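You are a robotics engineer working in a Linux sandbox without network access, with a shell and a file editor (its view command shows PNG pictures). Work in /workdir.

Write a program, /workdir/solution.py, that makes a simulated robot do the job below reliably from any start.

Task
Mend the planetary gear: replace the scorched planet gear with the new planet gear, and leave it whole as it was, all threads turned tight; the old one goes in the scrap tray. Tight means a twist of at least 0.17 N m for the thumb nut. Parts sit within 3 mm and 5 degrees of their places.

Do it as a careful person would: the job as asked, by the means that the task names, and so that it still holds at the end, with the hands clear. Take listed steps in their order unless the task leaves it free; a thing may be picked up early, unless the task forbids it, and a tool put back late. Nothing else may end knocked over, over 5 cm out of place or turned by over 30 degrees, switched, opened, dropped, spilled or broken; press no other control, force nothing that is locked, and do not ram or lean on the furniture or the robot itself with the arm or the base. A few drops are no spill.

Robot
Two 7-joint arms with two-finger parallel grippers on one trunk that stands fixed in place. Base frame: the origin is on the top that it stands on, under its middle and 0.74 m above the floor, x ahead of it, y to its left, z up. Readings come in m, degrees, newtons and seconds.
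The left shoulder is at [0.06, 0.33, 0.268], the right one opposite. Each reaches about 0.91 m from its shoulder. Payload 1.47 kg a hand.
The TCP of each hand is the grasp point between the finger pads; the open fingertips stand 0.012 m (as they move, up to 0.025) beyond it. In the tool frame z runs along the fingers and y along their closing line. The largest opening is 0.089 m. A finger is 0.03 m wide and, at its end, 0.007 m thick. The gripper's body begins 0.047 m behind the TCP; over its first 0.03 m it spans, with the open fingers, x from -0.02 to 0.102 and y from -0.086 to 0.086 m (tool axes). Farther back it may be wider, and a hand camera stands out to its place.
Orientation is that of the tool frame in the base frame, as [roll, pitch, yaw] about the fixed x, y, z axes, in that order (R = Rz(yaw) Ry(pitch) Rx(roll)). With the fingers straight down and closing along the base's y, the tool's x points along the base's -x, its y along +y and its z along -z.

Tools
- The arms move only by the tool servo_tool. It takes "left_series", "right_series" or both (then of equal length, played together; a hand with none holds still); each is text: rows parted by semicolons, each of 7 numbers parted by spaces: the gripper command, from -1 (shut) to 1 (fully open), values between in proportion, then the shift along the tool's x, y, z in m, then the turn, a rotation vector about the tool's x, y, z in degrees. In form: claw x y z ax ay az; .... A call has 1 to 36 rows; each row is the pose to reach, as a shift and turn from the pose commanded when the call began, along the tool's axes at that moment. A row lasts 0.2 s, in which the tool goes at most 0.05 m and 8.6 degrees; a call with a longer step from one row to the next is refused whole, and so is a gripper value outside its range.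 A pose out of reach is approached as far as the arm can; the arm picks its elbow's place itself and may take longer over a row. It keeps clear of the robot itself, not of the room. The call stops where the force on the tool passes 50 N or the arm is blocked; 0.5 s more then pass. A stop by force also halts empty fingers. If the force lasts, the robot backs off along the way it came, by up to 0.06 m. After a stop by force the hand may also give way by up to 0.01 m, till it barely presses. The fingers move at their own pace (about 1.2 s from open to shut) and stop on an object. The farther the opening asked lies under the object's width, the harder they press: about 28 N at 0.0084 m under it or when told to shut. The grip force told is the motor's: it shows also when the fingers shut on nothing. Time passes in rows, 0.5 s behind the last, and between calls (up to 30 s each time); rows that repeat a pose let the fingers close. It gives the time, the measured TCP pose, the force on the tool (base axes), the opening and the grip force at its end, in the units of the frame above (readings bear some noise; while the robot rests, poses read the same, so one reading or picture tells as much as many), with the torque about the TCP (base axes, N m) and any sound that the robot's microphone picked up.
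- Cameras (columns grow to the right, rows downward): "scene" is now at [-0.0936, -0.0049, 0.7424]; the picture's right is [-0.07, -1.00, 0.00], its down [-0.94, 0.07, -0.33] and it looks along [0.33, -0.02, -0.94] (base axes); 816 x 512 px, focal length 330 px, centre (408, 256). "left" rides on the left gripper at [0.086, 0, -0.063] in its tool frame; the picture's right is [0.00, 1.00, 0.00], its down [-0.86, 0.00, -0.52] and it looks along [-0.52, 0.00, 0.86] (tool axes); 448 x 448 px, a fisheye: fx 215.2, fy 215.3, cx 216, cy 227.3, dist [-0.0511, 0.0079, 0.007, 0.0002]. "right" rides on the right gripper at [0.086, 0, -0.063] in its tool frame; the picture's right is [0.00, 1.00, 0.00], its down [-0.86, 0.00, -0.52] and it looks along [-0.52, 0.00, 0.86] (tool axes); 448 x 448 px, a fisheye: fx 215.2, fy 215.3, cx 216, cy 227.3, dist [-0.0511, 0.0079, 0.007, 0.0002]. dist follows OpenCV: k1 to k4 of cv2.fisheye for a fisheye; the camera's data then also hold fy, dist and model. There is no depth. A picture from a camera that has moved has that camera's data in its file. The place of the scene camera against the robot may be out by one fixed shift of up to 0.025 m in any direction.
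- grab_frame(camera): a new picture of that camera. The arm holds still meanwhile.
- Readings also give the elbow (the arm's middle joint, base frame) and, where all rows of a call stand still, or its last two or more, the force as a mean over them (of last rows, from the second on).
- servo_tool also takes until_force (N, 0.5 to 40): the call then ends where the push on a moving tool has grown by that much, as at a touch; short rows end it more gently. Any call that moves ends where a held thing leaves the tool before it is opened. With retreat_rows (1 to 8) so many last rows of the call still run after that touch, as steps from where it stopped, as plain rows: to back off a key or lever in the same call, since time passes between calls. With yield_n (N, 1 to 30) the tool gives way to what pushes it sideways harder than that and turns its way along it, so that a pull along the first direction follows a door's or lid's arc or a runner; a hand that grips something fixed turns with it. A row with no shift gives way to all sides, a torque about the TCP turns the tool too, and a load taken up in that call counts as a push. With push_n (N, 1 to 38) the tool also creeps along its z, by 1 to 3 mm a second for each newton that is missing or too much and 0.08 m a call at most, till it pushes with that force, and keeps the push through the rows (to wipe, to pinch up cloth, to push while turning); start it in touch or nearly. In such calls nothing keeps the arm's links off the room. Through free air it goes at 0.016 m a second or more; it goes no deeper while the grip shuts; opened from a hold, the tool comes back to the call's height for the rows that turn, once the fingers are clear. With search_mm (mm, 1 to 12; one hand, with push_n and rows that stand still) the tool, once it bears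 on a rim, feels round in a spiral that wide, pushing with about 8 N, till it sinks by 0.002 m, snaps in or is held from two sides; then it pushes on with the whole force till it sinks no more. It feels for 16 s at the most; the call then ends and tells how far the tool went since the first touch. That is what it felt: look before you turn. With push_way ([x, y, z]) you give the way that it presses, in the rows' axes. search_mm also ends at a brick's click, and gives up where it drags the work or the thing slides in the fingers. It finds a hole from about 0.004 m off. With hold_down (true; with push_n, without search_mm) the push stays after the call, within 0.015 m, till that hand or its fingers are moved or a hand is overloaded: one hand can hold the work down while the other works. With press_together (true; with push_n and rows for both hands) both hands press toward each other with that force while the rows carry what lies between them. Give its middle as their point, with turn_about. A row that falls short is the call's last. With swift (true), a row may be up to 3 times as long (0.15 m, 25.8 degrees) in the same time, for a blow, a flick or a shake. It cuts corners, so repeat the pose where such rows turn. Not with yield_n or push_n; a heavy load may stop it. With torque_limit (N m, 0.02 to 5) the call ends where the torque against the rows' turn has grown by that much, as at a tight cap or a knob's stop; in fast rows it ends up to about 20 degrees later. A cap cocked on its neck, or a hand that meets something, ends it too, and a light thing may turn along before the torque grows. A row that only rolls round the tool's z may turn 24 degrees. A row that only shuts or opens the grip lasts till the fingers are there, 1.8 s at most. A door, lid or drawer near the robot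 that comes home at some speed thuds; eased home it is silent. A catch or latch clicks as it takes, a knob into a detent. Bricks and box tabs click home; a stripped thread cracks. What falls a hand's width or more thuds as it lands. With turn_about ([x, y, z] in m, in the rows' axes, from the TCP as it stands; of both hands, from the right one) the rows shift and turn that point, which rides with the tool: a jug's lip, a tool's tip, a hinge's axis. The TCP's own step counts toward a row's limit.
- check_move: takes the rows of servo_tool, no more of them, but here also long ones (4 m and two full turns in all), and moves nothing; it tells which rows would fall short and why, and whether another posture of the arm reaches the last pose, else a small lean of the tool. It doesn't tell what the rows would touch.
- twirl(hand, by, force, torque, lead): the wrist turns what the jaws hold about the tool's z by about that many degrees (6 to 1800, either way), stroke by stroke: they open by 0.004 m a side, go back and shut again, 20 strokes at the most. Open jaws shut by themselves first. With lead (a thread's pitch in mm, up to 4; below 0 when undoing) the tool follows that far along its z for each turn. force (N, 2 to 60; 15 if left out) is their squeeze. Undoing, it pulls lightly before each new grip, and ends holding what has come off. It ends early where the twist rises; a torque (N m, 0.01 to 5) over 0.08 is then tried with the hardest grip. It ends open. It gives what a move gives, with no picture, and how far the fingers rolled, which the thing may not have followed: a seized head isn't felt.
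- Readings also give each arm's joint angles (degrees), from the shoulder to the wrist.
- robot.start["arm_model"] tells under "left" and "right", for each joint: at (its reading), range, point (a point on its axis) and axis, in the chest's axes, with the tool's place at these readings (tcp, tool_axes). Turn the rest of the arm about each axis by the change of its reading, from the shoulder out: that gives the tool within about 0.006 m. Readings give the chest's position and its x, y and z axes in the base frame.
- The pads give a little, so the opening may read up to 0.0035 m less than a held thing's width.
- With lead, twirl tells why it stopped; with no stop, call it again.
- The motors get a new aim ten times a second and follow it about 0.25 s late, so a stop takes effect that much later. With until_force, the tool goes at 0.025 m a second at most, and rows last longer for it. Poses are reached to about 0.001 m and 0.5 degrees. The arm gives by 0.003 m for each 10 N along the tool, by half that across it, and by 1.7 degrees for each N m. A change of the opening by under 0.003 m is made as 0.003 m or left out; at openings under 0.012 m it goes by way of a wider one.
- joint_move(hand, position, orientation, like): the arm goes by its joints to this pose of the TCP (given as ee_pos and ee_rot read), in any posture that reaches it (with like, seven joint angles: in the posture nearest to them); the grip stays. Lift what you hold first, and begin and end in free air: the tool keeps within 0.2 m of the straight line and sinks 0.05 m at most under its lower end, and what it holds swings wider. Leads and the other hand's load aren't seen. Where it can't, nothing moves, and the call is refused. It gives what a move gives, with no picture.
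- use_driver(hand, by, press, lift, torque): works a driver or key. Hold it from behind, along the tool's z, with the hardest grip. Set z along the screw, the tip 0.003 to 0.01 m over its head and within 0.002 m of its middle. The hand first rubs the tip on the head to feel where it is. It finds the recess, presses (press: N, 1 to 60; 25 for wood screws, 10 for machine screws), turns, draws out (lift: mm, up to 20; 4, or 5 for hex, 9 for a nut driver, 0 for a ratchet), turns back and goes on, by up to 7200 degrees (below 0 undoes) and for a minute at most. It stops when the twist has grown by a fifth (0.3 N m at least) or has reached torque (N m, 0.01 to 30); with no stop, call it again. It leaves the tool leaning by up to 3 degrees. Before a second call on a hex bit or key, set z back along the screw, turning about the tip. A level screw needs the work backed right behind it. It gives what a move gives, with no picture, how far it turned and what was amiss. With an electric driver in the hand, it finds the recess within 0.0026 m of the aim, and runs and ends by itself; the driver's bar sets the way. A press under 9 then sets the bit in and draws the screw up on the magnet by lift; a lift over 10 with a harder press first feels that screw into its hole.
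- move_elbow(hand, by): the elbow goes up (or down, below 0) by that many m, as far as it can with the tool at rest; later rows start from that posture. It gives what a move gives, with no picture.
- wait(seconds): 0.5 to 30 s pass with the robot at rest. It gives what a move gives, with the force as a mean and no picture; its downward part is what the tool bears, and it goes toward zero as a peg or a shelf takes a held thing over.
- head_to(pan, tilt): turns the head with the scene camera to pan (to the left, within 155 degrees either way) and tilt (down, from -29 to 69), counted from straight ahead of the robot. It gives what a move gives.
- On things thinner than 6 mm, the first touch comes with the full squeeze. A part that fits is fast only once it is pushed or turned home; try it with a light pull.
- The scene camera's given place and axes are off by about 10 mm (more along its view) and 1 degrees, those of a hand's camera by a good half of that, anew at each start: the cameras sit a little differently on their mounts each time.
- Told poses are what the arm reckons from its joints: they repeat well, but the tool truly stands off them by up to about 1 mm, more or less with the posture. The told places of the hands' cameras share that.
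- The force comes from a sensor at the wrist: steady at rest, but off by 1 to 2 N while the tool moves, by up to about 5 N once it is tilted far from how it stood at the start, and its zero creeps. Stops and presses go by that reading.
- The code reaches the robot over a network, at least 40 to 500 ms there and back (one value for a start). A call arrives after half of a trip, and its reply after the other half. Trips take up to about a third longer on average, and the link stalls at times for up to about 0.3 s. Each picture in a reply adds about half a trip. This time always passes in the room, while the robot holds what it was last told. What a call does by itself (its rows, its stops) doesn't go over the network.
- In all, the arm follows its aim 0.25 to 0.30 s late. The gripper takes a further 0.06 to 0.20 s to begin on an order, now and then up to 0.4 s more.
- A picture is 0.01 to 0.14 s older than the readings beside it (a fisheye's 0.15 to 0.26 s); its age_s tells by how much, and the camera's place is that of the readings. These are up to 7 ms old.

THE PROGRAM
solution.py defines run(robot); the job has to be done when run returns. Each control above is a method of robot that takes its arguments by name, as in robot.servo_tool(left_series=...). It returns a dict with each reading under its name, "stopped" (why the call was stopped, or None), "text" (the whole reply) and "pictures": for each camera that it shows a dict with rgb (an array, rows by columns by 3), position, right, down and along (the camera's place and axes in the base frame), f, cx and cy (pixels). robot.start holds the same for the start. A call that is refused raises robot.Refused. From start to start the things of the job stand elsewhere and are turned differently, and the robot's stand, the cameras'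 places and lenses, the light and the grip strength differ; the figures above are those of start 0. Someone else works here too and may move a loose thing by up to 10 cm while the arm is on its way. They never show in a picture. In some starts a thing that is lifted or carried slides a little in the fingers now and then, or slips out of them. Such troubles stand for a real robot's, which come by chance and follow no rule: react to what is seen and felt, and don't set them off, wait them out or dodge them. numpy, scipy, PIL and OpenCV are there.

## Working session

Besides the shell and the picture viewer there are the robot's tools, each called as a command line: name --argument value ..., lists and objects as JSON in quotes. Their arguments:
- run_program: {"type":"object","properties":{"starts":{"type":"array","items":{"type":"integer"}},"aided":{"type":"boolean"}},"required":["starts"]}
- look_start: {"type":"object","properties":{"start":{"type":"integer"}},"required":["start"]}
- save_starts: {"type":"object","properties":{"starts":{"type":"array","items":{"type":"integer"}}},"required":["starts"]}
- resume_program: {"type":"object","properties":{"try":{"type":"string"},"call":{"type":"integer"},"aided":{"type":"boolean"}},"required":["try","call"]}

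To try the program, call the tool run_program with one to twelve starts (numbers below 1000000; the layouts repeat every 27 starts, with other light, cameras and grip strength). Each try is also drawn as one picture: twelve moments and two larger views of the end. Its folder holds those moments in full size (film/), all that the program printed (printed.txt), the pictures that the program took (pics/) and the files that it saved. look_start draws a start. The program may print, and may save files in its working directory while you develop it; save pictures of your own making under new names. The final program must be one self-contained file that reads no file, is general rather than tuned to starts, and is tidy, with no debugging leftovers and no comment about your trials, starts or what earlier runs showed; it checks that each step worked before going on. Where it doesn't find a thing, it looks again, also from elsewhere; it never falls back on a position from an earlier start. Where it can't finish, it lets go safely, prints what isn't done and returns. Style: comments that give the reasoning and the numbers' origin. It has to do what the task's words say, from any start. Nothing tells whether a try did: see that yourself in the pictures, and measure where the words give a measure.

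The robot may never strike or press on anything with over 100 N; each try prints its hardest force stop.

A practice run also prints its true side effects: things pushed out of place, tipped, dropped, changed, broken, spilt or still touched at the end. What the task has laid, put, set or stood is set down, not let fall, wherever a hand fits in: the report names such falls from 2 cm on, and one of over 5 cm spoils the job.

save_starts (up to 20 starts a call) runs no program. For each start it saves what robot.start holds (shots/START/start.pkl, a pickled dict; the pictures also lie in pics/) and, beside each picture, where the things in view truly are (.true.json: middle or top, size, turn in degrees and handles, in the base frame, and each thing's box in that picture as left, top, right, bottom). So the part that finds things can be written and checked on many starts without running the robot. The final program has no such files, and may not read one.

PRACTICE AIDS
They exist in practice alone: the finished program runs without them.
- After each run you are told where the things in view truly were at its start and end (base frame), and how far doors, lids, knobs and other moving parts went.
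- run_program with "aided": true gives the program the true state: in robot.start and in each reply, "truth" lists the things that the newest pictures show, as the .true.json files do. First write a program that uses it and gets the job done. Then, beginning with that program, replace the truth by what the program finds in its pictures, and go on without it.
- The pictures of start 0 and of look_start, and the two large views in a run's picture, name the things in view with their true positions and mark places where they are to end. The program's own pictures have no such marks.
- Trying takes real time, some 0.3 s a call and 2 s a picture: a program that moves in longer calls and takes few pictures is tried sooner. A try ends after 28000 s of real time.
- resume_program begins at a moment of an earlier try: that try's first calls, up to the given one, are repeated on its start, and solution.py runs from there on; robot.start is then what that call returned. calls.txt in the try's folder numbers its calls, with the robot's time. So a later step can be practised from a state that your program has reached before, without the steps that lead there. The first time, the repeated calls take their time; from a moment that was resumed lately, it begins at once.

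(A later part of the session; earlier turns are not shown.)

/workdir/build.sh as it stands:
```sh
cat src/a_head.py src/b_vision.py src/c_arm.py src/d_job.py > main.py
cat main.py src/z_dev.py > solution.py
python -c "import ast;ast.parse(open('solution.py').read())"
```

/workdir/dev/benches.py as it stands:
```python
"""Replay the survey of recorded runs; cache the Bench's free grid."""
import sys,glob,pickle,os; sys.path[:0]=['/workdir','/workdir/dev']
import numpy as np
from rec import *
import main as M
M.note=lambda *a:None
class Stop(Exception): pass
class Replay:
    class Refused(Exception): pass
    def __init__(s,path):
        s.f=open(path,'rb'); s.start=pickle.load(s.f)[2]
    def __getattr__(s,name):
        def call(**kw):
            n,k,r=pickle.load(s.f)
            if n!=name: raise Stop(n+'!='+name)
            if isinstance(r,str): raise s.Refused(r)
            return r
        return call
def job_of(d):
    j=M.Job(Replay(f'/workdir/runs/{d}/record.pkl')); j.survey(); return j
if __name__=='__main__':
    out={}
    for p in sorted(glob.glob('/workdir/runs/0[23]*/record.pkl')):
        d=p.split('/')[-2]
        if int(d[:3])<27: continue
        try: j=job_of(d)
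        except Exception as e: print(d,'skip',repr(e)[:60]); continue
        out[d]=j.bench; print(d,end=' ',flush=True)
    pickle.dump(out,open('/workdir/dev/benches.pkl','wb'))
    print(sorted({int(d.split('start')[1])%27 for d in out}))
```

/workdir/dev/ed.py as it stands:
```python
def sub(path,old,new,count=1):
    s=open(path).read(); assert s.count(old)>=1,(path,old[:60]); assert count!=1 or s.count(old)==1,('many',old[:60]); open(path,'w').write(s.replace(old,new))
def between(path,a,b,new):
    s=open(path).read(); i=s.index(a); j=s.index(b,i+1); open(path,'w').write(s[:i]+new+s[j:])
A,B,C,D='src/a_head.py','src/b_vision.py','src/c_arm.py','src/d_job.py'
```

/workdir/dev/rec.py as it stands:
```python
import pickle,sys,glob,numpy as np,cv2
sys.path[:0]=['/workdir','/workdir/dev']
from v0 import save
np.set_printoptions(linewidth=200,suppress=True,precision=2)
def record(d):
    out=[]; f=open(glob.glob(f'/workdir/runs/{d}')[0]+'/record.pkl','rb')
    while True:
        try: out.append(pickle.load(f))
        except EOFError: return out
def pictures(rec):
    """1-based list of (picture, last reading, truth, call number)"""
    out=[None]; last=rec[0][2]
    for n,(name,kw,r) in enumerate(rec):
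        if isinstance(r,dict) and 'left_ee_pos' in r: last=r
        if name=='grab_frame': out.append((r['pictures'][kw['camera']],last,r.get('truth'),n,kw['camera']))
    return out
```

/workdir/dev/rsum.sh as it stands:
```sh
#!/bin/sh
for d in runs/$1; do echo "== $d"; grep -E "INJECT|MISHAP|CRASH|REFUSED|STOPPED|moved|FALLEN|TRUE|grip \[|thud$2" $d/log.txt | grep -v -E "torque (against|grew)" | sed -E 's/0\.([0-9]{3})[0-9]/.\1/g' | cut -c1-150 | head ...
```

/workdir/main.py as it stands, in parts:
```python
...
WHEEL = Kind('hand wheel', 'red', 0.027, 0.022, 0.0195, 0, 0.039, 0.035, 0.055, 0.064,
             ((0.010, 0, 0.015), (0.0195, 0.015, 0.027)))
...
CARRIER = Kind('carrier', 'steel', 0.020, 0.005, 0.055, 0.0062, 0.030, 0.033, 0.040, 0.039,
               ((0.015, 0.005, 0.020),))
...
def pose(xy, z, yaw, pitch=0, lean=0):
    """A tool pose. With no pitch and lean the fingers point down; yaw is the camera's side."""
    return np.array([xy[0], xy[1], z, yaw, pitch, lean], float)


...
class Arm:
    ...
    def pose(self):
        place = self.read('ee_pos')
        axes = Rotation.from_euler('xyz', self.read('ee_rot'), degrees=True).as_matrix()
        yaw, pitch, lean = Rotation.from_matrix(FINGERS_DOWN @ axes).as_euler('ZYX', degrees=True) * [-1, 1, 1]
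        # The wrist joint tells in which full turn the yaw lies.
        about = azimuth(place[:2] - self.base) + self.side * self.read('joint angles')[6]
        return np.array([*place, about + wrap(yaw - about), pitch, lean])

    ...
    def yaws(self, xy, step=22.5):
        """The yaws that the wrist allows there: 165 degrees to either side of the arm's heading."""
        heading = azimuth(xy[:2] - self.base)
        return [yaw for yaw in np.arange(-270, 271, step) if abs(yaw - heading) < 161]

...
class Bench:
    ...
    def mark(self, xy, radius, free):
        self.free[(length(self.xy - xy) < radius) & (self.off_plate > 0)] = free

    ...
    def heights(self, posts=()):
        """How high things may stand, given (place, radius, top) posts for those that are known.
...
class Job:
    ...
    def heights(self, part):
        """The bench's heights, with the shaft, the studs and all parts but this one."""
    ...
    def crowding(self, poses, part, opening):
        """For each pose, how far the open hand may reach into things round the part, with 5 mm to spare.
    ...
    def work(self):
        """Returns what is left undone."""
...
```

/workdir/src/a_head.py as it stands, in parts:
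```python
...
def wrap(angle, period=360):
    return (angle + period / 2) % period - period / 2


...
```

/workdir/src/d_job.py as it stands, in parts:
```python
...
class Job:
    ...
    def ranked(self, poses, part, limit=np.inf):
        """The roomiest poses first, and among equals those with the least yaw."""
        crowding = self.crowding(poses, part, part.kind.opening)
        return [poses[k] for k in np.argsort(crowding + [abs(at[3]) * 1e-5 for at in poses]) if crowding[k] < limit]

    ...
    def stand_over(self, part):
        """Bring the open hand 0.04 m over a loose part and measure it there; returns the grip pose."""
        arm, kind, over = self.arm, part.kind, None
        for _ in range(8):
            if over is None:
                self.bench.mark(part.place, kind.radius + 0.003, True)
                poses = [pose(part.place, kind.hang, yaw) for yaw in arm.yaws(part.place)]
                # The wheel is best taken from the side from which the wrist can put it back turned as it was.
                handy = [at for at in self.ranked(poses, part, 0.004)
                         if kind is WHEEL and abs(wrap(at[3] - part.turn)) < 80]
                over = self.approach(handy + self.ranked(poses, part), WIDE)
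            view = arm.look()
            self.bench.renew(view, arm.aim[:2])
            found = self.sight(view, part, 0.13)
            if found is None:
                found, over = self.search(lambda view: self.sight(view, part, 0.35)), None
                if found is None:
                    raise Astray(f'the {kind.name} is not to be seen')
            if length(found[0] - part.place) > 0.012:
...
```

View /tmp/wh.png

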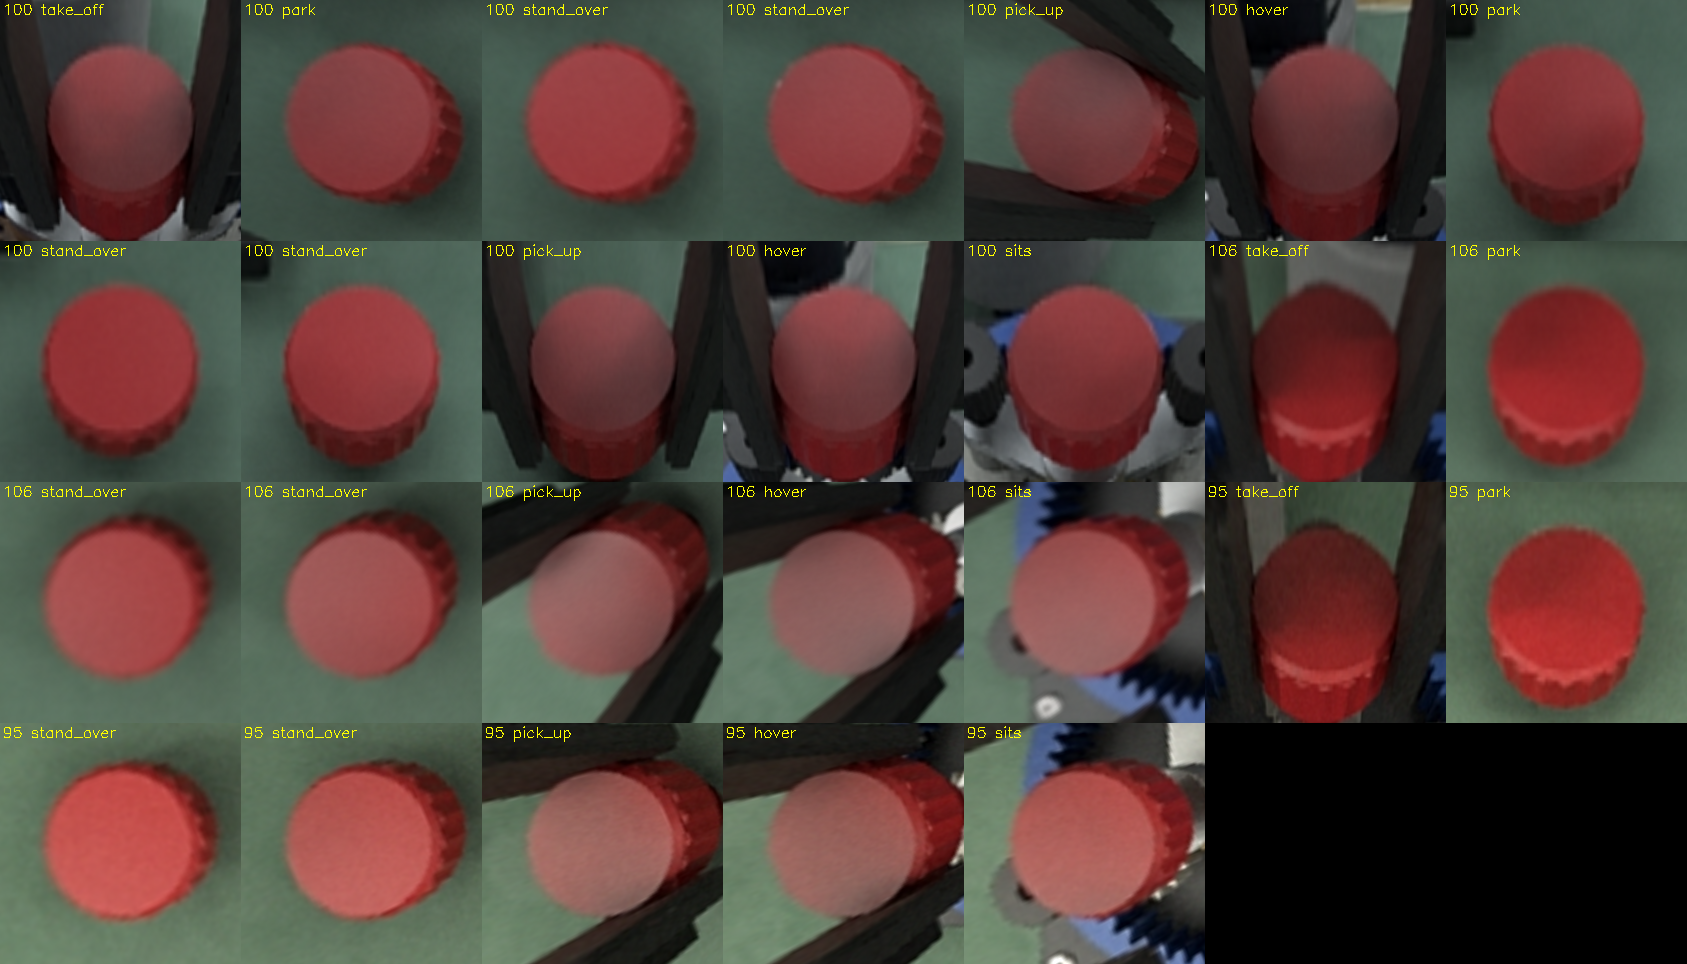

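```bash
cd /workdir && cat > /tmp/dbg.py <<'E'
import sys,glob; sys.path[:0]=['/workdir','/workdir/dev']
from benches import *
from main import *
so=M.Job.stand_over
def hook(self,part):
    if part.kind in (WHEEL,CARRIER):
        self.bench.mark(part.place, part.kind.radius + 0.003, True)
        poses=[pose(part.place,part.kind.hang,y) for y in self.arm.yaws(part.place)]
        cr=self.crowding(poses,part,part.kind.opening)
        print(part.kind.name,self.arm.hand,part.place,'turn %.0f stud %.0f'%(part.turn,self.nuts[0].stud),' '.join('%d:%.1f'%(p[3],1000*c) for p,c in zip(poses,cr)))
        h=self.heights(part); cv2.imwrite(f'/tmp/h_{D}_{part.kind.name[:4]}.png',cv2.resize(cv2.applyColorMap((h/0.1*255).clip(0,255).astype(np.uint8),cv2.COLORMAP_JET),None,fx=2,fy=2,interpolation=0))
    r=so(self,part)
    if part.kind in (WHEEL,CARRIER): print('  chosen',r[3],part.turn)
    return r
M.Job.stand_over=hook
for D in sys.argv[1:]:
    j=M.Job(Replay(f'/workdir/runs/{D}/record.pkl')); print(D,j.work())
E
python /tmp/dbg.py 044_start106 044_start95 044_start104; python -c "
import cv2,numpy as np
cv2.imwrite('/tmp/h.png',np.hstack([cv2.imread(f'/tmp/h_044_start{s}.png') for s in ('106_hand','95_hand','104_carr')]))"
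```

```text
carrier right [0.26 0.12] turn 120 stud 60 -90:0.0 -67:0.0 -45:0.3 -22:0.0 0:0.6 22:0.6 45:0.6 67:0.0 90:0.0 112:0.0 135:0.0 157:0.0 180:0.6 202:0.6 225:0.6
  chosen -22.5 120.0
hand wheel right [ 0.3  -0.03] turn -0 stud 60 -90:7.8 -67:9.8 -45:32.2 -22:26.6 0:4.0 22:26.6 45:32.2 67:12.5 90:7.8 112:4.9 135:1.1 157:3.6 180:4.0 202:5.1
  chosen 135.0 -2.1316282072803006e-14
044_start106 []
carrier right [ 0.28 -0.1 ] turn 120 stud 60 -112:0.0 -90:0.0 -67:0.3 -45:11.8 -22:6.2 0:0.0 22:6.2 45:11.8 67:0.3 90:0.0 112:0.0 135:0.0 157:0.0 180:0.0 202:0.0
  chosen 0.0 116.0
hand wheel right [0.3  0.07] turn 0 stud 60 -90:3.9 -67:9.8 -45:32.2 -22:26.6 0:6.5 22:26.6 45:32.2 67:9.8 90:3.9 112:3.6 135:3.6 157:3.9 180:6.5 202:4.5
  chosen 112.5 0.0
044_start95 []
carrier right [0.28 0.18] turn -210 stud -120 -90:0.0 -67:28.2 -45:56.2 -22:49.2 0:7.2 22:49.2 45:56.2 67:28.2 90:0.0 112:0.0 135:0.0 157:0.0 180:0.0 202:0.0 225:0.0
  chosen 135.0 -213.0
hand wheel right [ 0.26 -0.12] turn 0 stud -120 -112:3.6 -90:4.8 -67:3.7 -45:4.8 -22:5.5 0:3.6 22:1.1 45:1.1 67:4.1 90:4.8 112:3.7 135:4.8 157:3.6 180:3.6 202:1.1
  chosen 22.5 0.09999999999998721
044_start104 []
```

View /tmp/h.png

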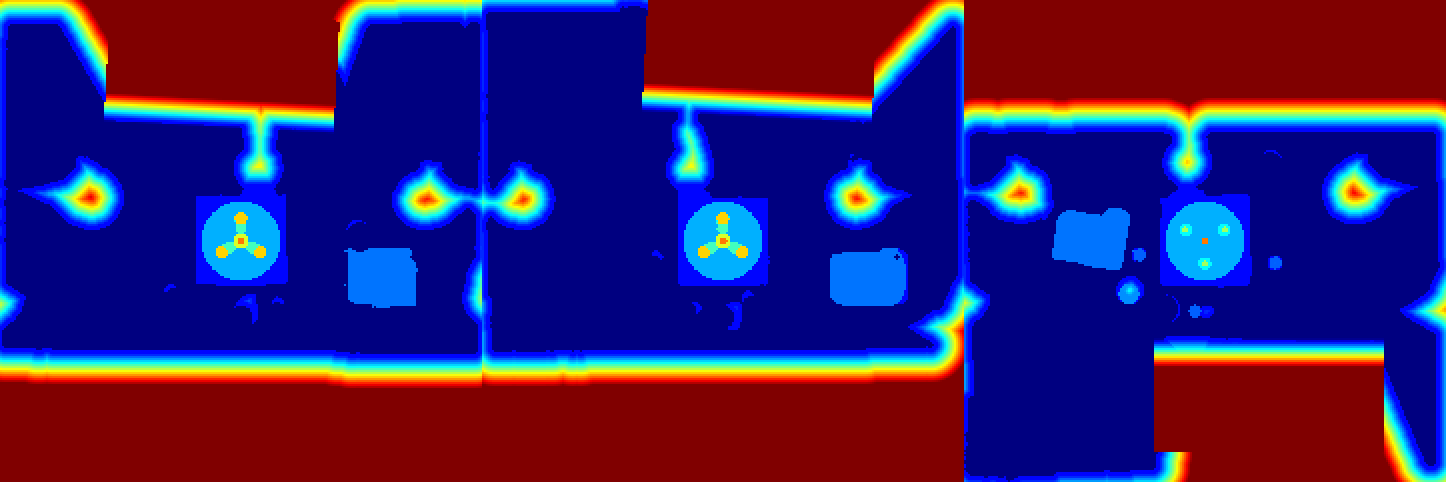

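```bash
cd /workdir && cat > /tmp/e.py <<'E'
import sys; sys.path.insert(0,'dev')
from ed import *
sub(D,"""                # The wheel is best taken from the side from which the wrist can put it back turned as it was.
                handy = [at for at in self.ranked(poses, part, 0.004)
                         if kind is WHEEL and abs(wrap(at[3] - part.turn)) < 80]
""","""                # Wheel and carrier are best taken so that the wrist can put them back turned as they were.
                home = {WHEEL: 0, CARRIER: self.old.stud}.get(kind)
                handy = [at for at in self.ranked(poses, part, 0.007)
                         if home is not None and abs(wrap(at[3] + home - part.turn)) < 80]
""")
E
python /tmp/e.py && sh build.sh && mkdir -p old/src_v8 && cp src/* old/src_v8/
```

```text
(no output)
```

run_program --starts '[107,108,109,111,114,115,117,118,120,121]'

```text
start 107: the program ran to its end; ended at 1143 s after 524 calls; force stops 0; side effects: none; picture: runs/045_start107/film.png
truly, at the start (base frame, m): ring gear middle [0.145, -0.035, 0.022], turned -180.0 degrees; planet gear middle [0.1, -0.035, 0.026], turned -170.0 degrees; planet gear middle [0.168, -0.074, 0.026], turned -50.0 degrees; planet gear middle [0.113, 0.105, 0.012], turned 109.0 degrees; sun gear middle [0.145, -0.035, 0.045], turned -180.0 degrees; planet carrier middle [0.134, -0.035, 0.049], turned 90.0 degrees; thumb nut middle [0.1, -0.035, 0.056], turned 90.0 degrees; thumb nut middle [0.167, -0.074, 0.056], turned 90.0 degrees; thumb nut middle [0.168, 0.004, 0.056], turned 90.0 degrees; hand wheel middle [0.145, -0.035, 0.078], turned -180.0 degrees; scorched planet gear middle [0.167, 0.004, 0.026], turned 70.0 degrees; scrap top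 [0.22, 0.24, 0.004], turned 90.0 degrees; scrap tray middle [0.22, 0.24, 0.012], turned 90.0 degrees
truly, at the end (base frame, m): ring gear middle [0.145, -0.035, 0.022], turned 180.0 degrees; planet gear middle [0.1, -0.035, 0.026], turned -170.0 degrees; planet gear middle [0.167, -0.074, 0.026], turned -51.0 degrees; planet gear middle [0.168, 0.005, 0.026], turned 170.0 degrees; sun gear middle [0.145, -0.035, 0.045], turned 180.0 degrees; planet carrier middle [0.134, -0.035, 0.049], turned 90.0 degrees; thumb nut middle [0.1, -0.035, 0.056], turned -165.0 degrees; thumb nut middle [0.167, -0.074, 0.056], turned -168.0 degrees; thumb nut middle [0.167, 0.004, 0.056], turned -79.0 degrees; hand wheel middle [0.145, -0.035, 0.078], turned 180.0 degrees; scorched planet gear middle [0.216, 0.241, 0.016], turned 11.0 degrees; scrap top [0.22, 0.24, 0.004], turned 90.0 degrees; wheel middle [0.206, -0.86, 0.025], turned 180.0 degrees; spacer middle [0.195, -0.79, 0.027], turned 90.0 degrees; wheel chock middle [0.205, -0.86, 0.004], turned 90.0 degrees; gear motor middle [0.285, -0.857, 0.01], turned -90.0 degrees
The planetary gear is mended. Thumb nuts: 0.30 N m, 0.32 N m, 0.29 N m

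start 108: the program ran to its end; ended at 1103 s after 547 calls; force stops 0; side effects: none; picture: runs/045_start108/film.png
truly, at the start (base frame, m): ring gear middle [0.145, -0.035, 0.022], turned -180.0 degrees; planet gear middle [0.1, -0.035, 0.026], turned -170.0 degrees; planet gear middle [0.168, -0.074, 0.026], turned -50.0 degrees; planet gear middle [0.268, 0.085, 0.012], turned 5.0 degrees; sun gear middle [0.145, -0.035, 0.045], turned -180.0 degrees; planet carrier middle [0.134, -0.035, 0.049], turned 90.0 degrees; thumb nut middle [0.1, -0.035, 0.056], turned 90.0 degrees; thumb nut middle [0.167, -0.074, 0.056], turned 90.0 degrees; thumb nut middle [0.168, 0.004, 0.056], turned 90.0 degrees; hand wheel middle [0.145, -0.035, 0.078], turned -180.0 degrees; scorched planet gear middle [0.167, 0.004, 0.026], turned 70.0 degrees; scrap top [0.22, 0.24, 0.004], turned 90.0 degrees; scrap tray middle [0.22, 0.24, 0.012], turned 90.0 degrees
truly, at the end (base frame, m): ring gear middle [0.145, -0.035, 0.022], turned -180.0 degrees; planet gear middle [0.1, -0.035, 0.026], turned -170.0 degrees; planet gear middle [0.167, -0.074, 0.026], turned -50.0 degrees; planet gear middle [0.168, 0.005, 0.026], turned 70.0 degrees; sun gear middle [0.145, -0.035, 0.045], turned 180.0 degrees; planet carrier middle [0.134, -0.035, 0.049], turned 91.0 degrees; thumb nut middle [0.1, -0.035, 0.056], turned -173.0 degrees; thumb nut middle [0.167, -0.074, 0.056], turned 49.0 degrees; thumb nut middle [0.167, 0.004, 0.056], turned -169.0 degrees; hand wheel middle [0.145, -0.035, 0.078], turned 180.0 degrees; scorched planet gear middle [0.216, 0.239, 0.016], turned 12.0 degrees; scrap top [0.22, 0.24, 0.004], turned 90.0 degrees; wheel middle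 [0.206, -0.86, 0.025], turned 180.0 degrees; spacer middle [0.195, -0.79, 0.027], turned 90.0 degrees; wheel chock middle [0.205, -0.86, 0.004], turned 90.0 degrees; gear motor middle [0.285, -0.857, 0.01], turned -90.0 degrees
The planetary gear is mended. Thumb nuts: 0.28 N m, 0.29 N m, 0.29 N m

start 109: the program ran to its end; ended at 1172 s after 672 calls; force stops 0; side effects: none; picture: runs/045_start109/film.png
truly, at the start (base frame, m): ring gear middle [0.145, 0.065, 0.022], turned -180.0 degrees; planet gear middle [0.1, 0.065, 0.026], turned -170.0 degrees; planet gear middle [0.168, 0.026, 0.026], turned -50.0 degrees; planet gear middle [0.2, 0.224, 0.012], turned -124.0 degrees; sun gear middle [0.145, 0.065, 0.045], turned -180.0 degrees; planet carrier middle [0.134, 0.065, 0.049], turned 90.0 degrees; thumb nut middle [0.1, 0.065, 0.056], turned 90.0 degrees; thumb nut middle [0.167, 0.026, 0.056], turned 90.0 degrees; thumb nut middle [0.168, 0.104, 0.056], turned 90.0 degrees; hand wheel middle [0.145, 0.065, 0.078], turned -180.0 degrees; scorched planet gear middle [0.167, 0.104, 0.026], turned 70.0 degrees; scrap top [0.22, 0.34, 0.004], turned 90.0 degrees; scrap tray middle [0.22, 0.34, 0.012], turned 90.0 degrees
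truly, at the end (base frame, m): ring gear middle [0.145, 0.065, 0.022], turned -180.0 degrees; planet gear middle [0.1, 0.065, 0.026], turned -170.0 degrees; planet gear middle [0.167, 0.026, 0.026], turned -50.0 degrees; planet gear middle [0.168, 0.104, 0.026], turned -69.0 degrees; sun gear middle [0.145, 0.065, 0.045], turned 179.0 degrees; planet carrier middle [0.133, 0.065, 0.049], turned 90.0 degrees; thumb nut middle [0.1, 0.065, 0.056], turned -155.0 degrees; thumb nut middle [0.167, 0.026, 0.056], turned -100.0 degrees; thumb nut middle [0.167, 0.104, 0.056], turned 69.0 degrees; hand wheel middle [0.145, 0.065, 0.078], turned -180.0 degrees; scorched planet gear middle [0.223, 0.342, 0.016], turned 13.0 degrees; scrap top [0.22, 0.34, 0.004], turned 90.0 degrees; robot chassis middle [0.152, -0.895, 0.03], turned 90.0 degrees; gripper plate middle [0.185, 0.84, 0.024], turned 94.0 degrees; wheel middle [0.206, -0.76, 0.025], turned 180.0 degrees; wheel middle [0.206, -1.03, 0.025], turned 0.0 degrees
The planetary gear is mended. Thumb nuts: 0.31 N m, 0.29 N m, 0.28 N m

start 111: the program ran to its end; ended at 1081 s after 524 calls; force stops 0; side effects: none; picture: runs/045_start111/film.png
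truly, at the start (base frame, m): ring gear middle [0.145, -0.035, 0.022], turned -180.0 degrees; planet gear middle [0.1, -0.035, 0.026], turned -170.0 degrees; planet gear middle [0.168, -0.074, 0.026], turned -50.0 degrees; planet gear middle [0.05, 0.123, 0.012], turned -21.0 degrees; sun gear middle [0.145, -0.035, 0.045], turned -180.0 degrees; planet carrier middle [0.134, -0.035, 0.049], turned 90.0 degrees; thumb nut middle [0.1, -0.035, 0.056], turned 90.0 degrees; thumb nut middle [0.167, -0.074, 0.056], turned 90.0 degrees; thumb nut middle [0.168, 0.004, 0.056], turned 90.0 degrees; hand wheel middle [0.145, -0.035, 0.078], turned -180.0 degrees; scorched planet gear middle [0.167, 0.004, 0.026], turned 70.0 degrees; scrap top [0.22, 0.24, 0.004], turned 90.0 degrees; scrap tray middle [0.22, 0.24, 0.012], turned 90.0 degrees
truly, at the end (base frame, m): ring gear middle [0.145, -0.035, 0.022], turned -180.0 degrees; planet gear middle [0.1, -0.035, 0.026], turned -170.0 degrees; planet gear middle [0.167, -0.074, 0.026], turned -50.0 degrees; planet gear middle [0.168, 0.004, 0.026], turned 30.0 degrees; sun gear middle [0.145, -0.035, 0.045], turned 180.0 degrees; planet carrier middle [0.134, -0.035, 0.049], turned 90.0 degrees; thumb nut middle [0.1, -0.035, 0.056], turned -177.0 degrees; thumb nut middle [0.167, -0.074, 0.056], turned -168.0 degrees; thumb nut middle [0.167, 0.004, 0.056], turned -103.0 degrees; hand wheel middle [0.145, -0.035, 0.078], turned -180.0 degrees; scorched planet gear middle [0.217, 0.241, 0.016], turned 11.0 degrees; scrap top [0.22, 0.24, 0.004], turned 90.0 degrees; wheel middle [0.206, -0.86, 0.025], turned 180.0 degrees; spacer middle [0.195, -0.79, 0.027], turned 90.0 degrees; wheel chock middle [0.205, -0.86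, 0.004], turned 90.0 degrees; gear motor middle [0.285, -0.857, 0.01], turned -90.0 degrees
The planetary gear is mended. Thumb nuts: 0.29 N m, 0.32 N m, 0.27 N m

start 114: the program ran to its end; ended at 1145 s after 570 calls; force stops 0; side effects: none; picture: runs/045_start114/film.png
truly, at the start (base frame, m): ring gear middle [0.145, -0.035, 0.022], turned -180.0 degrees; planet gear middle [0.1, -0.035, 0.026], turned -170.0 degrees; planet gear middle [0.168, -0.074, 0.026], turned -50.0 degrees; planet gear middle [0.123, 0.099, 0.012], turned -75.0 degrees; sun gear middle [0.145, -0.035, 0.045], turned -180.0 degrees; planet carrier middle [0.134, -0.035, 0.049], turned 90.0 degrees; thumb nut middle [0.1, -0.035, 0.056], turned 90.0 degrees; thumb nut middle [0.167, -0.074, 0.056], turned 90.0 degrees; thumb nut middle [0.168, 0.004, 0.056], turned 90.0 degrees; hand wheel middle [0.145, -0.035, 0.078], turned -180.0 degrees; scorched planet gear middle [0.167, 0.004, 0.026], turned 70.0 degrees; scrap top [0.22, 0.24, 0.004], turned 90.0 degrees; scrap tray middle [0.22, 0.24, 0.012], turned 90.0 degrees
truly, at the end (base frame, m): ring gear middle [0.145, -0.035, 0.022], turned -180.0 degrees; planet gear middle [0.1, -0.035, 0.026], turned -170.0 degrees; planet gear middle [0.168, -0.074, 0.026], turned -51.0 degrees; planet gear middle [0.168, 0.004, 0.026], turned -11.0 degrees; sun gear middle [0.145, -0.035, 0.045], turned -180.0 degrees; planet carrier middle [0.134, -0.035, 0.049], turned 91.0 degrees; thumb nut middle [0.1, -0.035, 0.056], turned 61.0 degrees; thumb nut middle [0.168, -0.074, 0.056], turned -78.0 degrees; thumb nut middle [0.167, 0.004, 0.056], turned 101.0 degrees; hand wheel middle [0.145, -0.035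, 0.078], turned -180.0 degrees; scorched planet gear middle [0.216, 0.242, 0.016], turned 11.0 degrees; scrap top [0.22, 0.24, 0.004], turned 90.0 degrees; wheel middle [0.206, -0.86, 0.025], turned 180.0 degrees; spacer middle [0.195, -0.79, 0.027], turned 90.0 degrees; wheel chock middle [0.205, -0.86, 0.004], turned 90.0 degrees; gear motor middle [0.285, -0.857, 0.01], turned -90.0 degrees
The planetary gear is mended. Thumb nuts: 0.31 N m, 0.28 N m, 0.33 N m

start 115: the program ran to its end; ended at 1094 s after 544 calls; force stops 0; side effects: none; picture: runs/045_start115/film.png
truly, at the start (base frame, m): ring gear middle [0.145, -0.035, 0.022], turned -180.0 degrees; planet gear middle [0.1, -0.035, 0.026], turned -170.0 degrees; planet gear middle [0.168, -0.074, 0.026], turned -50.0 degrees; planet gear middle [0.07, 0.156, 0.012], turned -170.0 degrees; sun gear middle [0.145, -0.035, 0.045], turned -180.0 degrees; planet carrier middle [0.134, -0.035, 0.049], turned 90.0 degrees; thumb nut middle [0.1, -0.035, 0.056], turned 90.0 degrees; thumb nut middle [0.167, -0.074, 0.056], turned 90.0 degrees; thumb nut middle [0.168, 0.004, 0.056], turned 90.0 degrees; hand wheel middle [0.145, -0.035, 0.078], turned -180.0 degrees; scorched planet gear middle [0.167, 0.004, 0.026], turned 70.0 degrees; scrap top [0.288, 0.141, 0.004], turned 57.0 degrees; scrap tray middle [0.288, 0.141, 0.012], turned 57.0 degrees
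truly, at the end (base frame, m): ring gear middle [0.145, -0.035, 0.022], turned -180.0 degrees; planet gear middle [0.1, -0.035, 0.026], turned -170.0 degrees; planet gear middle [0.168, -0.074, 0.026], turned -50.0 degrees; planet gear middle [0.168, 0.004, 0.026], turned -109.0 degrees; sun gear middle [0.145, -0.035, 0.045], turned 180.0 degrees; planet carrier middle [0.133, -0.035, 0.049], turned 90.0 degrees; thumb nut middle [0.1, -0.035, 0.056], turned -166.0 degrees; thumb nut middle [0.167, -0.074, 0.056], turned 57.0 degrees; thumb nut middle [0.167, 0.004, 0.056], turned -149.0 degrees; hand wheel middle [0.145, -0.035, 0.078], turned -180.0 degrees; scorched planet gear middle [0.286, 0.143, 0.016], turned 10.0 degrees; scrap top [0.288, 0.141, 0.004], turned 57.0 degrees; wheel middle [0.206, -0.86, 0.025], turned 180.0 degrees; spacer middle [0.195, -0.79, 0.027], turned 90.0 degrees; wheel chock middle [0.205, -0.86, 0.004], turned 90.0 degrees; gear motor middle [0.285, -0.857, 0.01], turned -90.0 degrees
The planetary gear is mended. Thumb nuts: 0.30 N m, 0.27 N m, 0.31 N m

start 117: the program ran to its end; ended at 1142 s after 530 calls; force stops 0; side effects: none; picture: runs/045_start117/film.png
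truly, at the start (base frame, m): ring gear middle [0.155, 0.035, 0.022], turned 0.0 degrees; planet gear middle [0.2, 0.035, 0.026], turned 10.0 degrees; planet gear middle [0.133, 0.074, 0.026], turned 130.0 degrees; planet gear middle [0.177, -0.119, 0.012], turned -37.0 degrees; sun gear middle [0.155, 0.035, 0.045], turned 0.0 degrees; planet carrier middle [0.166, 0.035, 0.049], turned -90.0 degrees; thumb nut middle [0.2, 0.035, 0.056], turned -90.0 degrees; thumb nut middle [0.133, 0.074, 0.056], turned -90.0 degrees; thumb nut middle [0.132, -0.004, 0.056], turned -90.0 degrees; hand wheel middle [0.155, 0.035, 0.078], turned 0.0 degrees; scorched planet gear middle [0.132, -0.004, 0.026], turned -110.0 degrees; scrap top [0.033, -0.184, 0.004], turned -98.0 degrees; leaflet middle [0.459, -0.041, 0.133], turned -84.0 degrees
truly, at the end (base frame, m): ring gear middle [0.155, 0.035, 0.022], turned 0.0 degrees; planet gear middle [0.2, 0.035, 0.026], turned 10.0 degrees; planet gear middle [0.133, 0.074, 0.026], turned 130.0 degrees; planet gear middle [0.132, -0.004, 0.026], turned 30.0 degrees; sun gear middle [0.155, 0.035, 0.045], turned 0.0 degrees; planet carrier middle [0.166, 0.035, 0.049], turned -90.0 degrees; thumb nut middle [0.2, 0.035, 0.056], turned 18.0 degrees; thumb nut middle [0.133, 0.074, 0.056], turned -34.0 degrees; thumb nut middle [0.132, -0.004, 0.056], turned 11.0 degrees; hand wheel middle [0.155, 0.035, 0.078], turned 0.0 degrees; scorched planet gear middle [0.032, -0.184, 0.016], turned -169.0 degrees; scrap top [0.033, -0.184, 0.004], turned -98.0 degrees; leaflet middle [0.418, -0.935, 0.133], turned -90.0 degrees; vacuum gauge middle [0.21, -0.81, 0.018], turned -90.0 degrees; spacer middle [0.105, 0.79, 0.027], turned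 -90.0 degrees; gauge stand middle [0.21, -0.81, 0.005], turned -90.0 degrees
The planetary gear is mended. Thumb nuts: 0.27 N m, 0.28 N m, 0.30 N m

start 118: the program ran to its end; ended at 2203 s after 1425 calls; force stops 0; side effects: none; picture: runs/045_start118/film.png
truly, at the start (base frame, m): ring gear middle [0.145, 0.015, 0.022], turned -180.0 degrees; planet gear middle [0.1, 0.015, 0.026], turned -170.0 degrees; planet gear middle [0.168, -0.024, 0.026], turned -50.0 degrees; planet gear middle [0.292, 0.029, 0.012], turned 80.0 degrees; sun gear middle [0.145, 0.015, 0.045], turned -180.0 degrees; planet carrier middle [0.134, 0.015, 0.049], turned 90.0 degrees; thumb nut middle [0.1, 0.015, 0.056], turned 90.0 degrees; thumb nut middle [0.167, -0.024, 0.056], turned 90.0 degrees; thumb nut middle [0.168, 0.054, 0.056], turned 90.0 degrees; hand wheel middle [0.145, 0.015, 0.078], turned -180.0 degrees; scorched planet gear middle [0.167, 0.054, 0.026], turned 70.0 degrees; scrap top [0.175, 0.186, 0.004], turned -78.0 degrees; scrap tray middle [0.175, 0.186, 0.012], turned -78.0 degrees
truly, at the end (base frame, m): ring gear middle [0.145, 0.015, 0.022], turned -180.0 degrees; planet gear middle [0.1, 0.015, 0.026], turned -170.0 degrees; planet gear middle [0.167, -0.024, 0.026], turned -50.0 degrees; planet gear middle [0.168, 0.054, 0.026], turned 130.0 degrees; sun gear middle [0.145, 0.015, 0.045], turned 180.0 degrees; planet carrier middle [0.134, 0.015, 0.049], turned 91.0 degrees; thumb nut middle [0.1, 0.015, 0.056], turned -156.0 degrees; thumb nut middle [0.167, -0.024, 0.056], turned -165.0 degrees; thumb nut middle [0.167, 0.054, 0.056], turned -153.0 degrees; hand wheel middle [0.145, 0.015, 0.078], turned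 -180.0 degrees; scorched planet gear middle [0.176, 0.186, 0.016], turned 19.0 degrees; scrap top [0.175, 0.186, 0.004], turned -78.0 degrees; wheel middle [0.206, -0.81, 0.025], turned 180.0 degrees; robot chassis middle [0.152, -0.945, 0.03], turned 90.0 degrees; vacuum gauge middle [0.09, 0.86, 0.018], turned 90.0 degrees; spacer middle [0.195, -0.74, 0.027], turned 90.0 degrees
The planetary gear is mended. Thumb nuts: 0.29 N m, 0.30 N m, 0.28 N m

start 120: the program ran to its end; ended at 1420 s after 760 calls; force stops 0; side effects: none; picture: runs/045_start120/film.png
truly, at the start (base frame, m): ring gear middle [0.145, -0.085, 0.022], turned -180.0 degrees; planet gear middle [0.1, -0.085, 0.026], turned -170.0 degrees; planet gear middle [0.168, -0.124, 0.026], turned -50.0 degrees; planet gear middle [0.245, 0.072, 0.012], turned -49.0 degrees; sun gear middle [0.145, -0.085, 0.045], turned -180.0 degrees; planet carrier middle [0.134, -0.085, 0.049], turned 90.0 degrees; thumb nut middle [0.1, -0.085, 0.056], turned 90.0 degrees; thumb nut middle [0.167, -0.124, 0.056], turned 90.0 degrees; thumb nut middle [0.168, -0.046, 0.056], turned 90.0 degrees; hand wheel middle [0.145, -0.085, 0.078], turned -180.0 degrees; scorched planet gear middle [0.167, -0.046, 0.026], turned 70.0 degrees; scrap top [0.22, 0.19, 0.004], turned 90.0 degrees; scrap tray middle [0.22, 0.19, 0.012], turned 90.0 degrees
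truly, at the end (base frame, m): ring gear middle [0.145, -0.085, 0.022], turned -180.0 degrees; planet gear middle [0.1, -0.085, 0.026], turned -170.0 degrees; planet gear middle [0.167, -0.124, 0.026], turned -50.0 degrees; planet gear middle [0.168, -0.046, 0.026], turned 69.0 degrees; sun gear middle [0.145, -0.085, 0.045], turned -179.0 degrees; planet carrier middle [0.134, -0.085, 0.049], turned 90.0 degrees; thumb nut middle [0.1, -0.085, 0.056], turned -103.0 degrees; thumb nut middle [0.167, -0.124, 0.056], turned -170.0 degrees; thumb nut middle [0.167, -0.046, 0.056], turned 97.0 degrees; hand wheel middle [0.145, -0.085, 0.078], turned -180.0 degrees; scorched planet gear middle [0.218, 0.189, 0.016], turned 10.0 degrees; scrap top [0.22, 0.19, 0.004], turned 90.0 degrees; wheel middle [0.206, -0.91, 0.025], turned 180.0 degrees; spacer middle [0.195, -0.84, 0.027], turned 90.0 degrees; spacer middle [0.195, -0.8, 0.027], turned 90.0 degrees; spacer middle [0.195, -0.76, 0.027], turned 90.0 degrees
The planetary gear is mended. Thumb nuts: 0.34 N m, 0.28 N m, 0.29 N m

start 121: the program ran to its end; ended at 1063 s after 554 calls; force stops 0; side effects: none; picture: runs/045_start121/film.png
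truly, at the start (base frame, m): ring gear middle [0.155, 0.035, 0.022], turned 0.0 degrees; planet gear middle [0.2, 0.035, 0.026], turned 10.0 degrees; planet gear middle [0.133, 0.074, 0.026], turned 130.0 degrees; planet gear middle [0.089, 0.176, 0.012], turned -176.0 degrees; sun gear middle [0.155, 0.035, 0.045], turned 0.0 degrees; planet carrier middle [0.166, 0.035, 0.049], turned -90.0 degrees; thumb nut middle [0.2, 0.035, 0.056], turned -90.0 degrees; thumb nut middle [0.133, 0.074, 0.056], turned -90.0 degrees; thumb nut middle [0.132, -0.004, 0.056], turned -90.0 degrees; hand wheel middle [0.155, 0.035, 0.078], turned 0.0 degrees; scorched planet gear middle [0.132, -0.004, 0.026], turned -110.0 degrees; scrap top [0.116, -0.14, 0.004], turned 150.0 degrees; leaflet middle [0.463, 0.063, 0.133], turned -90.0 degrees; scrap tray middle [0.116, -0.14, 0.012], turned 150.0 degrees
truly, at the end (base frame, m): ring gear middle [0.155, 0.035, 0.022], turned 0.0 degrees; planet gear middle [0.2, 0.035, 0.026], turned 10.0 degrees; planet gear middle [0.133, 0.074, 0.026], turned 130.0 degrees; planet gear middle [0.133, -0.005, 0.026], turned -109.0 degrees; sun gear middle [0.155, 0.035, 0.045], turned 0.0 degrees; planet carrier middle [0.167, 0.035, 0.049], turned -90.0 degrees; thumb nut middle [0.2, 0.035, 0.056], turned -87.0 degrees; thumb nut middle [0.133, 0.074, 0.056], turned 58.0 degrees; thumb nut middle [0.132, -0.004, 0.056], turned -35.0 degrees; hand wheel middle [0.155, 0.035, 0.078], turned 0.0 degrees; scorched planet gear middle [0.116, -0.139, 0.016], turned -169.0 degrees; scrap top [0.116, -0.14, 0.004], turned 150.0 degrees; leaflet middle [0.418, -0.935, 0.133], turned -90.0 degrees; vacuum gauge middle [0.21, -0.81, 0.018],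 turned -90.0 degrees; motor driver middle [0.255, 0.855, 0.011], turned -90.0 degrees; brass thumb nut middle [0.18, 0.865, 0.007], turned -90.0 degrees
The planetary gear is mended. Thumb nuts: 0.29 N m, 0.31 N m, 0.28 N m
```

```bash
cd /workdir && sh dev/rsum.sh '045_*' '' 60
```

```text
== runs/045_start107
 551s c248 p33 moved new planet [.113 .105] [.101 .154]
== runs/045_start108
== runs/045_start109
 567s c338 p35 MISHAP new planet Trouble('the new planet has slid in the fingers')
 961s c555 p61 MISHAP thumb nut Trouble('the thumb nut has slid in the fingers')
== runs/045_start111
== runs/045_start114
 530s c253 p33 moved new planet [.124 .098] [.186 .139]
== runs/045_start115
== runs/045_start117
== runs/045_start118
 463s c224 p28 MISHAP scorched planet Astray('the fingers are empty')
 499s c252 p34 FALLEN scorched planet [.165 .054 .026] [-.051 -.329 -0.94]
 846s c492 p74 MISHAP thumb nut Astray('the thumb nut is not to be seen')
 878s c520 p80 FALLEN thumb nut [.220 -.184 .011] [-.320 -0.95 .000]
 887s c535 p80 grip [.218 -.188 .028 -112.5 .000 .000] .025 [.012 -.000] 6.000 .022
 912s c552 p81 MISHAP thumb nut Astray('the thumb nut is not seen to stand where it was put')
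 935s c575 p84 FALLEN thumb nut [.296 .044 .011] [.410 -0.91 .000]
 941s c577 p84 grip [.300 .035 .029 -67.5 12.0 .000] .031 [.007 -.000] 6.000 .022
 963s c594 p85 MISHAP thumb nut Astray('the thumb nut is not seen to stand where it was put')
 983s c615 p88 FALLEN thumb nut [.301 .047 .011] [.410 -0.91 .000]
 989s c617 p88 grip [.304 .038 .029 -67.5 12.0 .000] .031 [.007 -.000] 6.000 .022
1016s c636 p89 MISHAP thumb nut Astray('the thumb nut is not seen to stand where it was put')
1040s c654 p92 FALLEN thumb nut [.294 -.152 .011] [1.00 .087 .000]
1044s c656 p92 grip [.299 -.152 .028 .000 .000 .000] .025 [.012 -.000] 6.000 .022
1070s c675 p93 MISHAP thumb nut Astray('the thumb nut is not seen to stand where it was put')
1094s c693 p96 FALLEN thumb nut [.298 -.157 .011] [1.00 .087 .000]
1098s c695 p96 grip [.307 -.156 .029 .000 12.0 .000] .031 [.007 -.000] 6.000 .022
1124s c714 p97 MISHAP thumb nut Astray('the thumb nut is not seen to stand where it was put')
1190s c776 p111 FALLEN thumb nut [.295 -.152 .011] [1.0 .000 .000]
1194s c778 p111 grip [.300 -.152 .028 .000 .000 .000] .025 [.012 .000] 6.000 .022
1219s c790 p112 MISHAP thumb nut Astray('the thumb nut is not seen to stand where it was put')
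1255s c820 p115 FALLEN thumb nut [.301 .067 .011] [.245 -0.97 .000]
1261s c822 p115 grip [.303 .058 .029 -78.8 12.0 .000] .031 [.007 -.000] 6.000 .022
1284s c834 p116 MISHAP thumb nut Astray('the thumb nut is not seen to stand where it was put')
1300s c849 p119 FALLEN thumb nut [.299 .077 .011] [.410 -0.91 .000]
1306s c851 p119 grip [.303 .069 .029 -67.5 12.0 .000] .031 [.007 -.000] 6.000 .022
1327s c863 p120 MISHAP thumb nut Astray('the thumb nut is not seen to stand where it was put')
1344s c878 p123 FALLEN thumb nut [.300 .078 .011] [.329 -0.94 .000]
1350s c880 p123 grip [.302 .069 .029 -78.8 12.0 .000] .031 [.007 -.000] 6.000 .022
1372s c892 p124 MISHAP thumb nut Astray('the thumb nut is not seen to stand where it was put')
1388s c907 p127 FALLEN thumb nut [.299 .077 .011] [.329 -0.94 .000]
1394s c909 p127 grip [.302 .068 .029 -78.8 12.0 .000] .031 [.007 -.000] 6.000 .022
1416s c921 p128 MISHAP thumb nut Astray('the thumb nut is not seen to stand where it was put')
1432s c936 p131 FALLEN thumb nut [.300 .079 .011] [.329 -0.94 .000]
1438s c938 p131 grip [.302 .070 .029 -78.8 12.0 .000] .031 [.007 -.000] 6.000 .022
1460s c950 p132 MISHAP thumb nut Astray('the thumb nut is not seen to stand where it was put')
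1490s c969 p135 FALLEN thumb nut [.301 .077 .011] [.329 -0.94 .000]
1497s c971 p135 grip [.304 .068 .029 -78.8 12.0 .000] .031 [.007 -.000] 6.000 .022
1519s c988 p136 MISHAP thumb nut Astray('the thumb nut is not seen to stand where it was put')
1539s c1009 p139 FALLEN thumb nut [.301 .044 .011] [.329 -0.94 .000]
1546s c1011 p139 grip [.303 .035 .029 -78.8 12.0 .000] .031 [.007 -.000] 6.000 .022
1568s c1028 p140 MISHAP thumb nut Astray('the thumb nut is not seen to stand where it was put')
1588s c1049 p143 FALLEN thumb nut [.300 .046 .011] [.329 -0.94 .000]
1594s c1051 p143 grip [.302 .037 .029 -78.8 12.0 .000] .031 [.007 -.000] 6.000 .022
1617s c1068 p144 MISHAP thumb nut Astray('the thumb nut is not seen to stand where it was put')
1638s c1089 p147 FALLEN thumb nut [.300 .046 .011] [.329 -0.94 .000]
1644s c1091 p147 grip [.303 .038 .029 -78.8 12.0 .000] .031 [.007 -.000] 6.000 .022
1666s c1108 p148 MISHAP thumb nut Astray('the thumb nut is not seen to stand where it was put')
1687s c1129 p151 FALLEN thumb nut [.298 .048 .011] [.329 -0.94 .000]
1693s c1131 p151 grip [.300 .044 .028 -78.8 .000 .000] .025 [.012 -.000] 6.000 .022
1716s c1148 p152 MISHAP thumb nut Astray('the thumb nut is not seen to stand where it was put')
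1736s c1169 p155 FALLEN thumb nut [.311 .045 .011] [.329 -0.94 .000]
1742s c1171 p155 grip [.314 .036 .029 -78.8 12.0 .000] .031 [.007 -.000] 6.000 .022
1764s c1188 p156 MISHAP thumb nut Astray('the thumb nut is not seen to stand where it was put')
1801s c1213 p159 FALLEN thumb nut [.298 .052 .011] [.329 -0.84 .438]
1808s c1215 p159 grip [.300 .047 .030 -78.8 .000 .000] .025 [.014 -.000] 6.000 .022
1830s c1227 p160 MISHAP thumb nut Astray('the thumb nut is not seen to stand where it was put')
1858s c1245 p163 FALLEN thumb nut [.296 .087 .011] [.000 .000 1.0]
1863s c1247 p163 grip [.296 .087 .030 .000 .000 .000] .030 [.000 .000] .000 .022
== runs/045_start120
 847s c437 p63 MISHAP thumb nut Astray('the thumb nut is not to be seen')
 884s c465 p69 FALLEN thumb nut [.127 .151 .011] [-0.79 0.61 .000]
 889s c469 p69 grip [.120 .156 .031 146.2 -12.0 .000] .027 [.016 .000] 6.000 .022
 915s c487 p70 MISHAP thumb nut Astray('the thumb nut is not seen to stand where it was put')
 940s c503 p73 FALLEN thumb nut [.103 .088 .011] [.000 .000 1.0]
 946s c505 p73 grip [.103 .088 .030 .000 .000 .000] .030 [.000 .000] .000 .022
1152s c608 p84 MISHAP thumb nut OutOfReach('the wrist has no room to turn the nut')
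== runs/045_start121
 507s c254 p33 moved new planet [.088 .175] [.153 .170]
```

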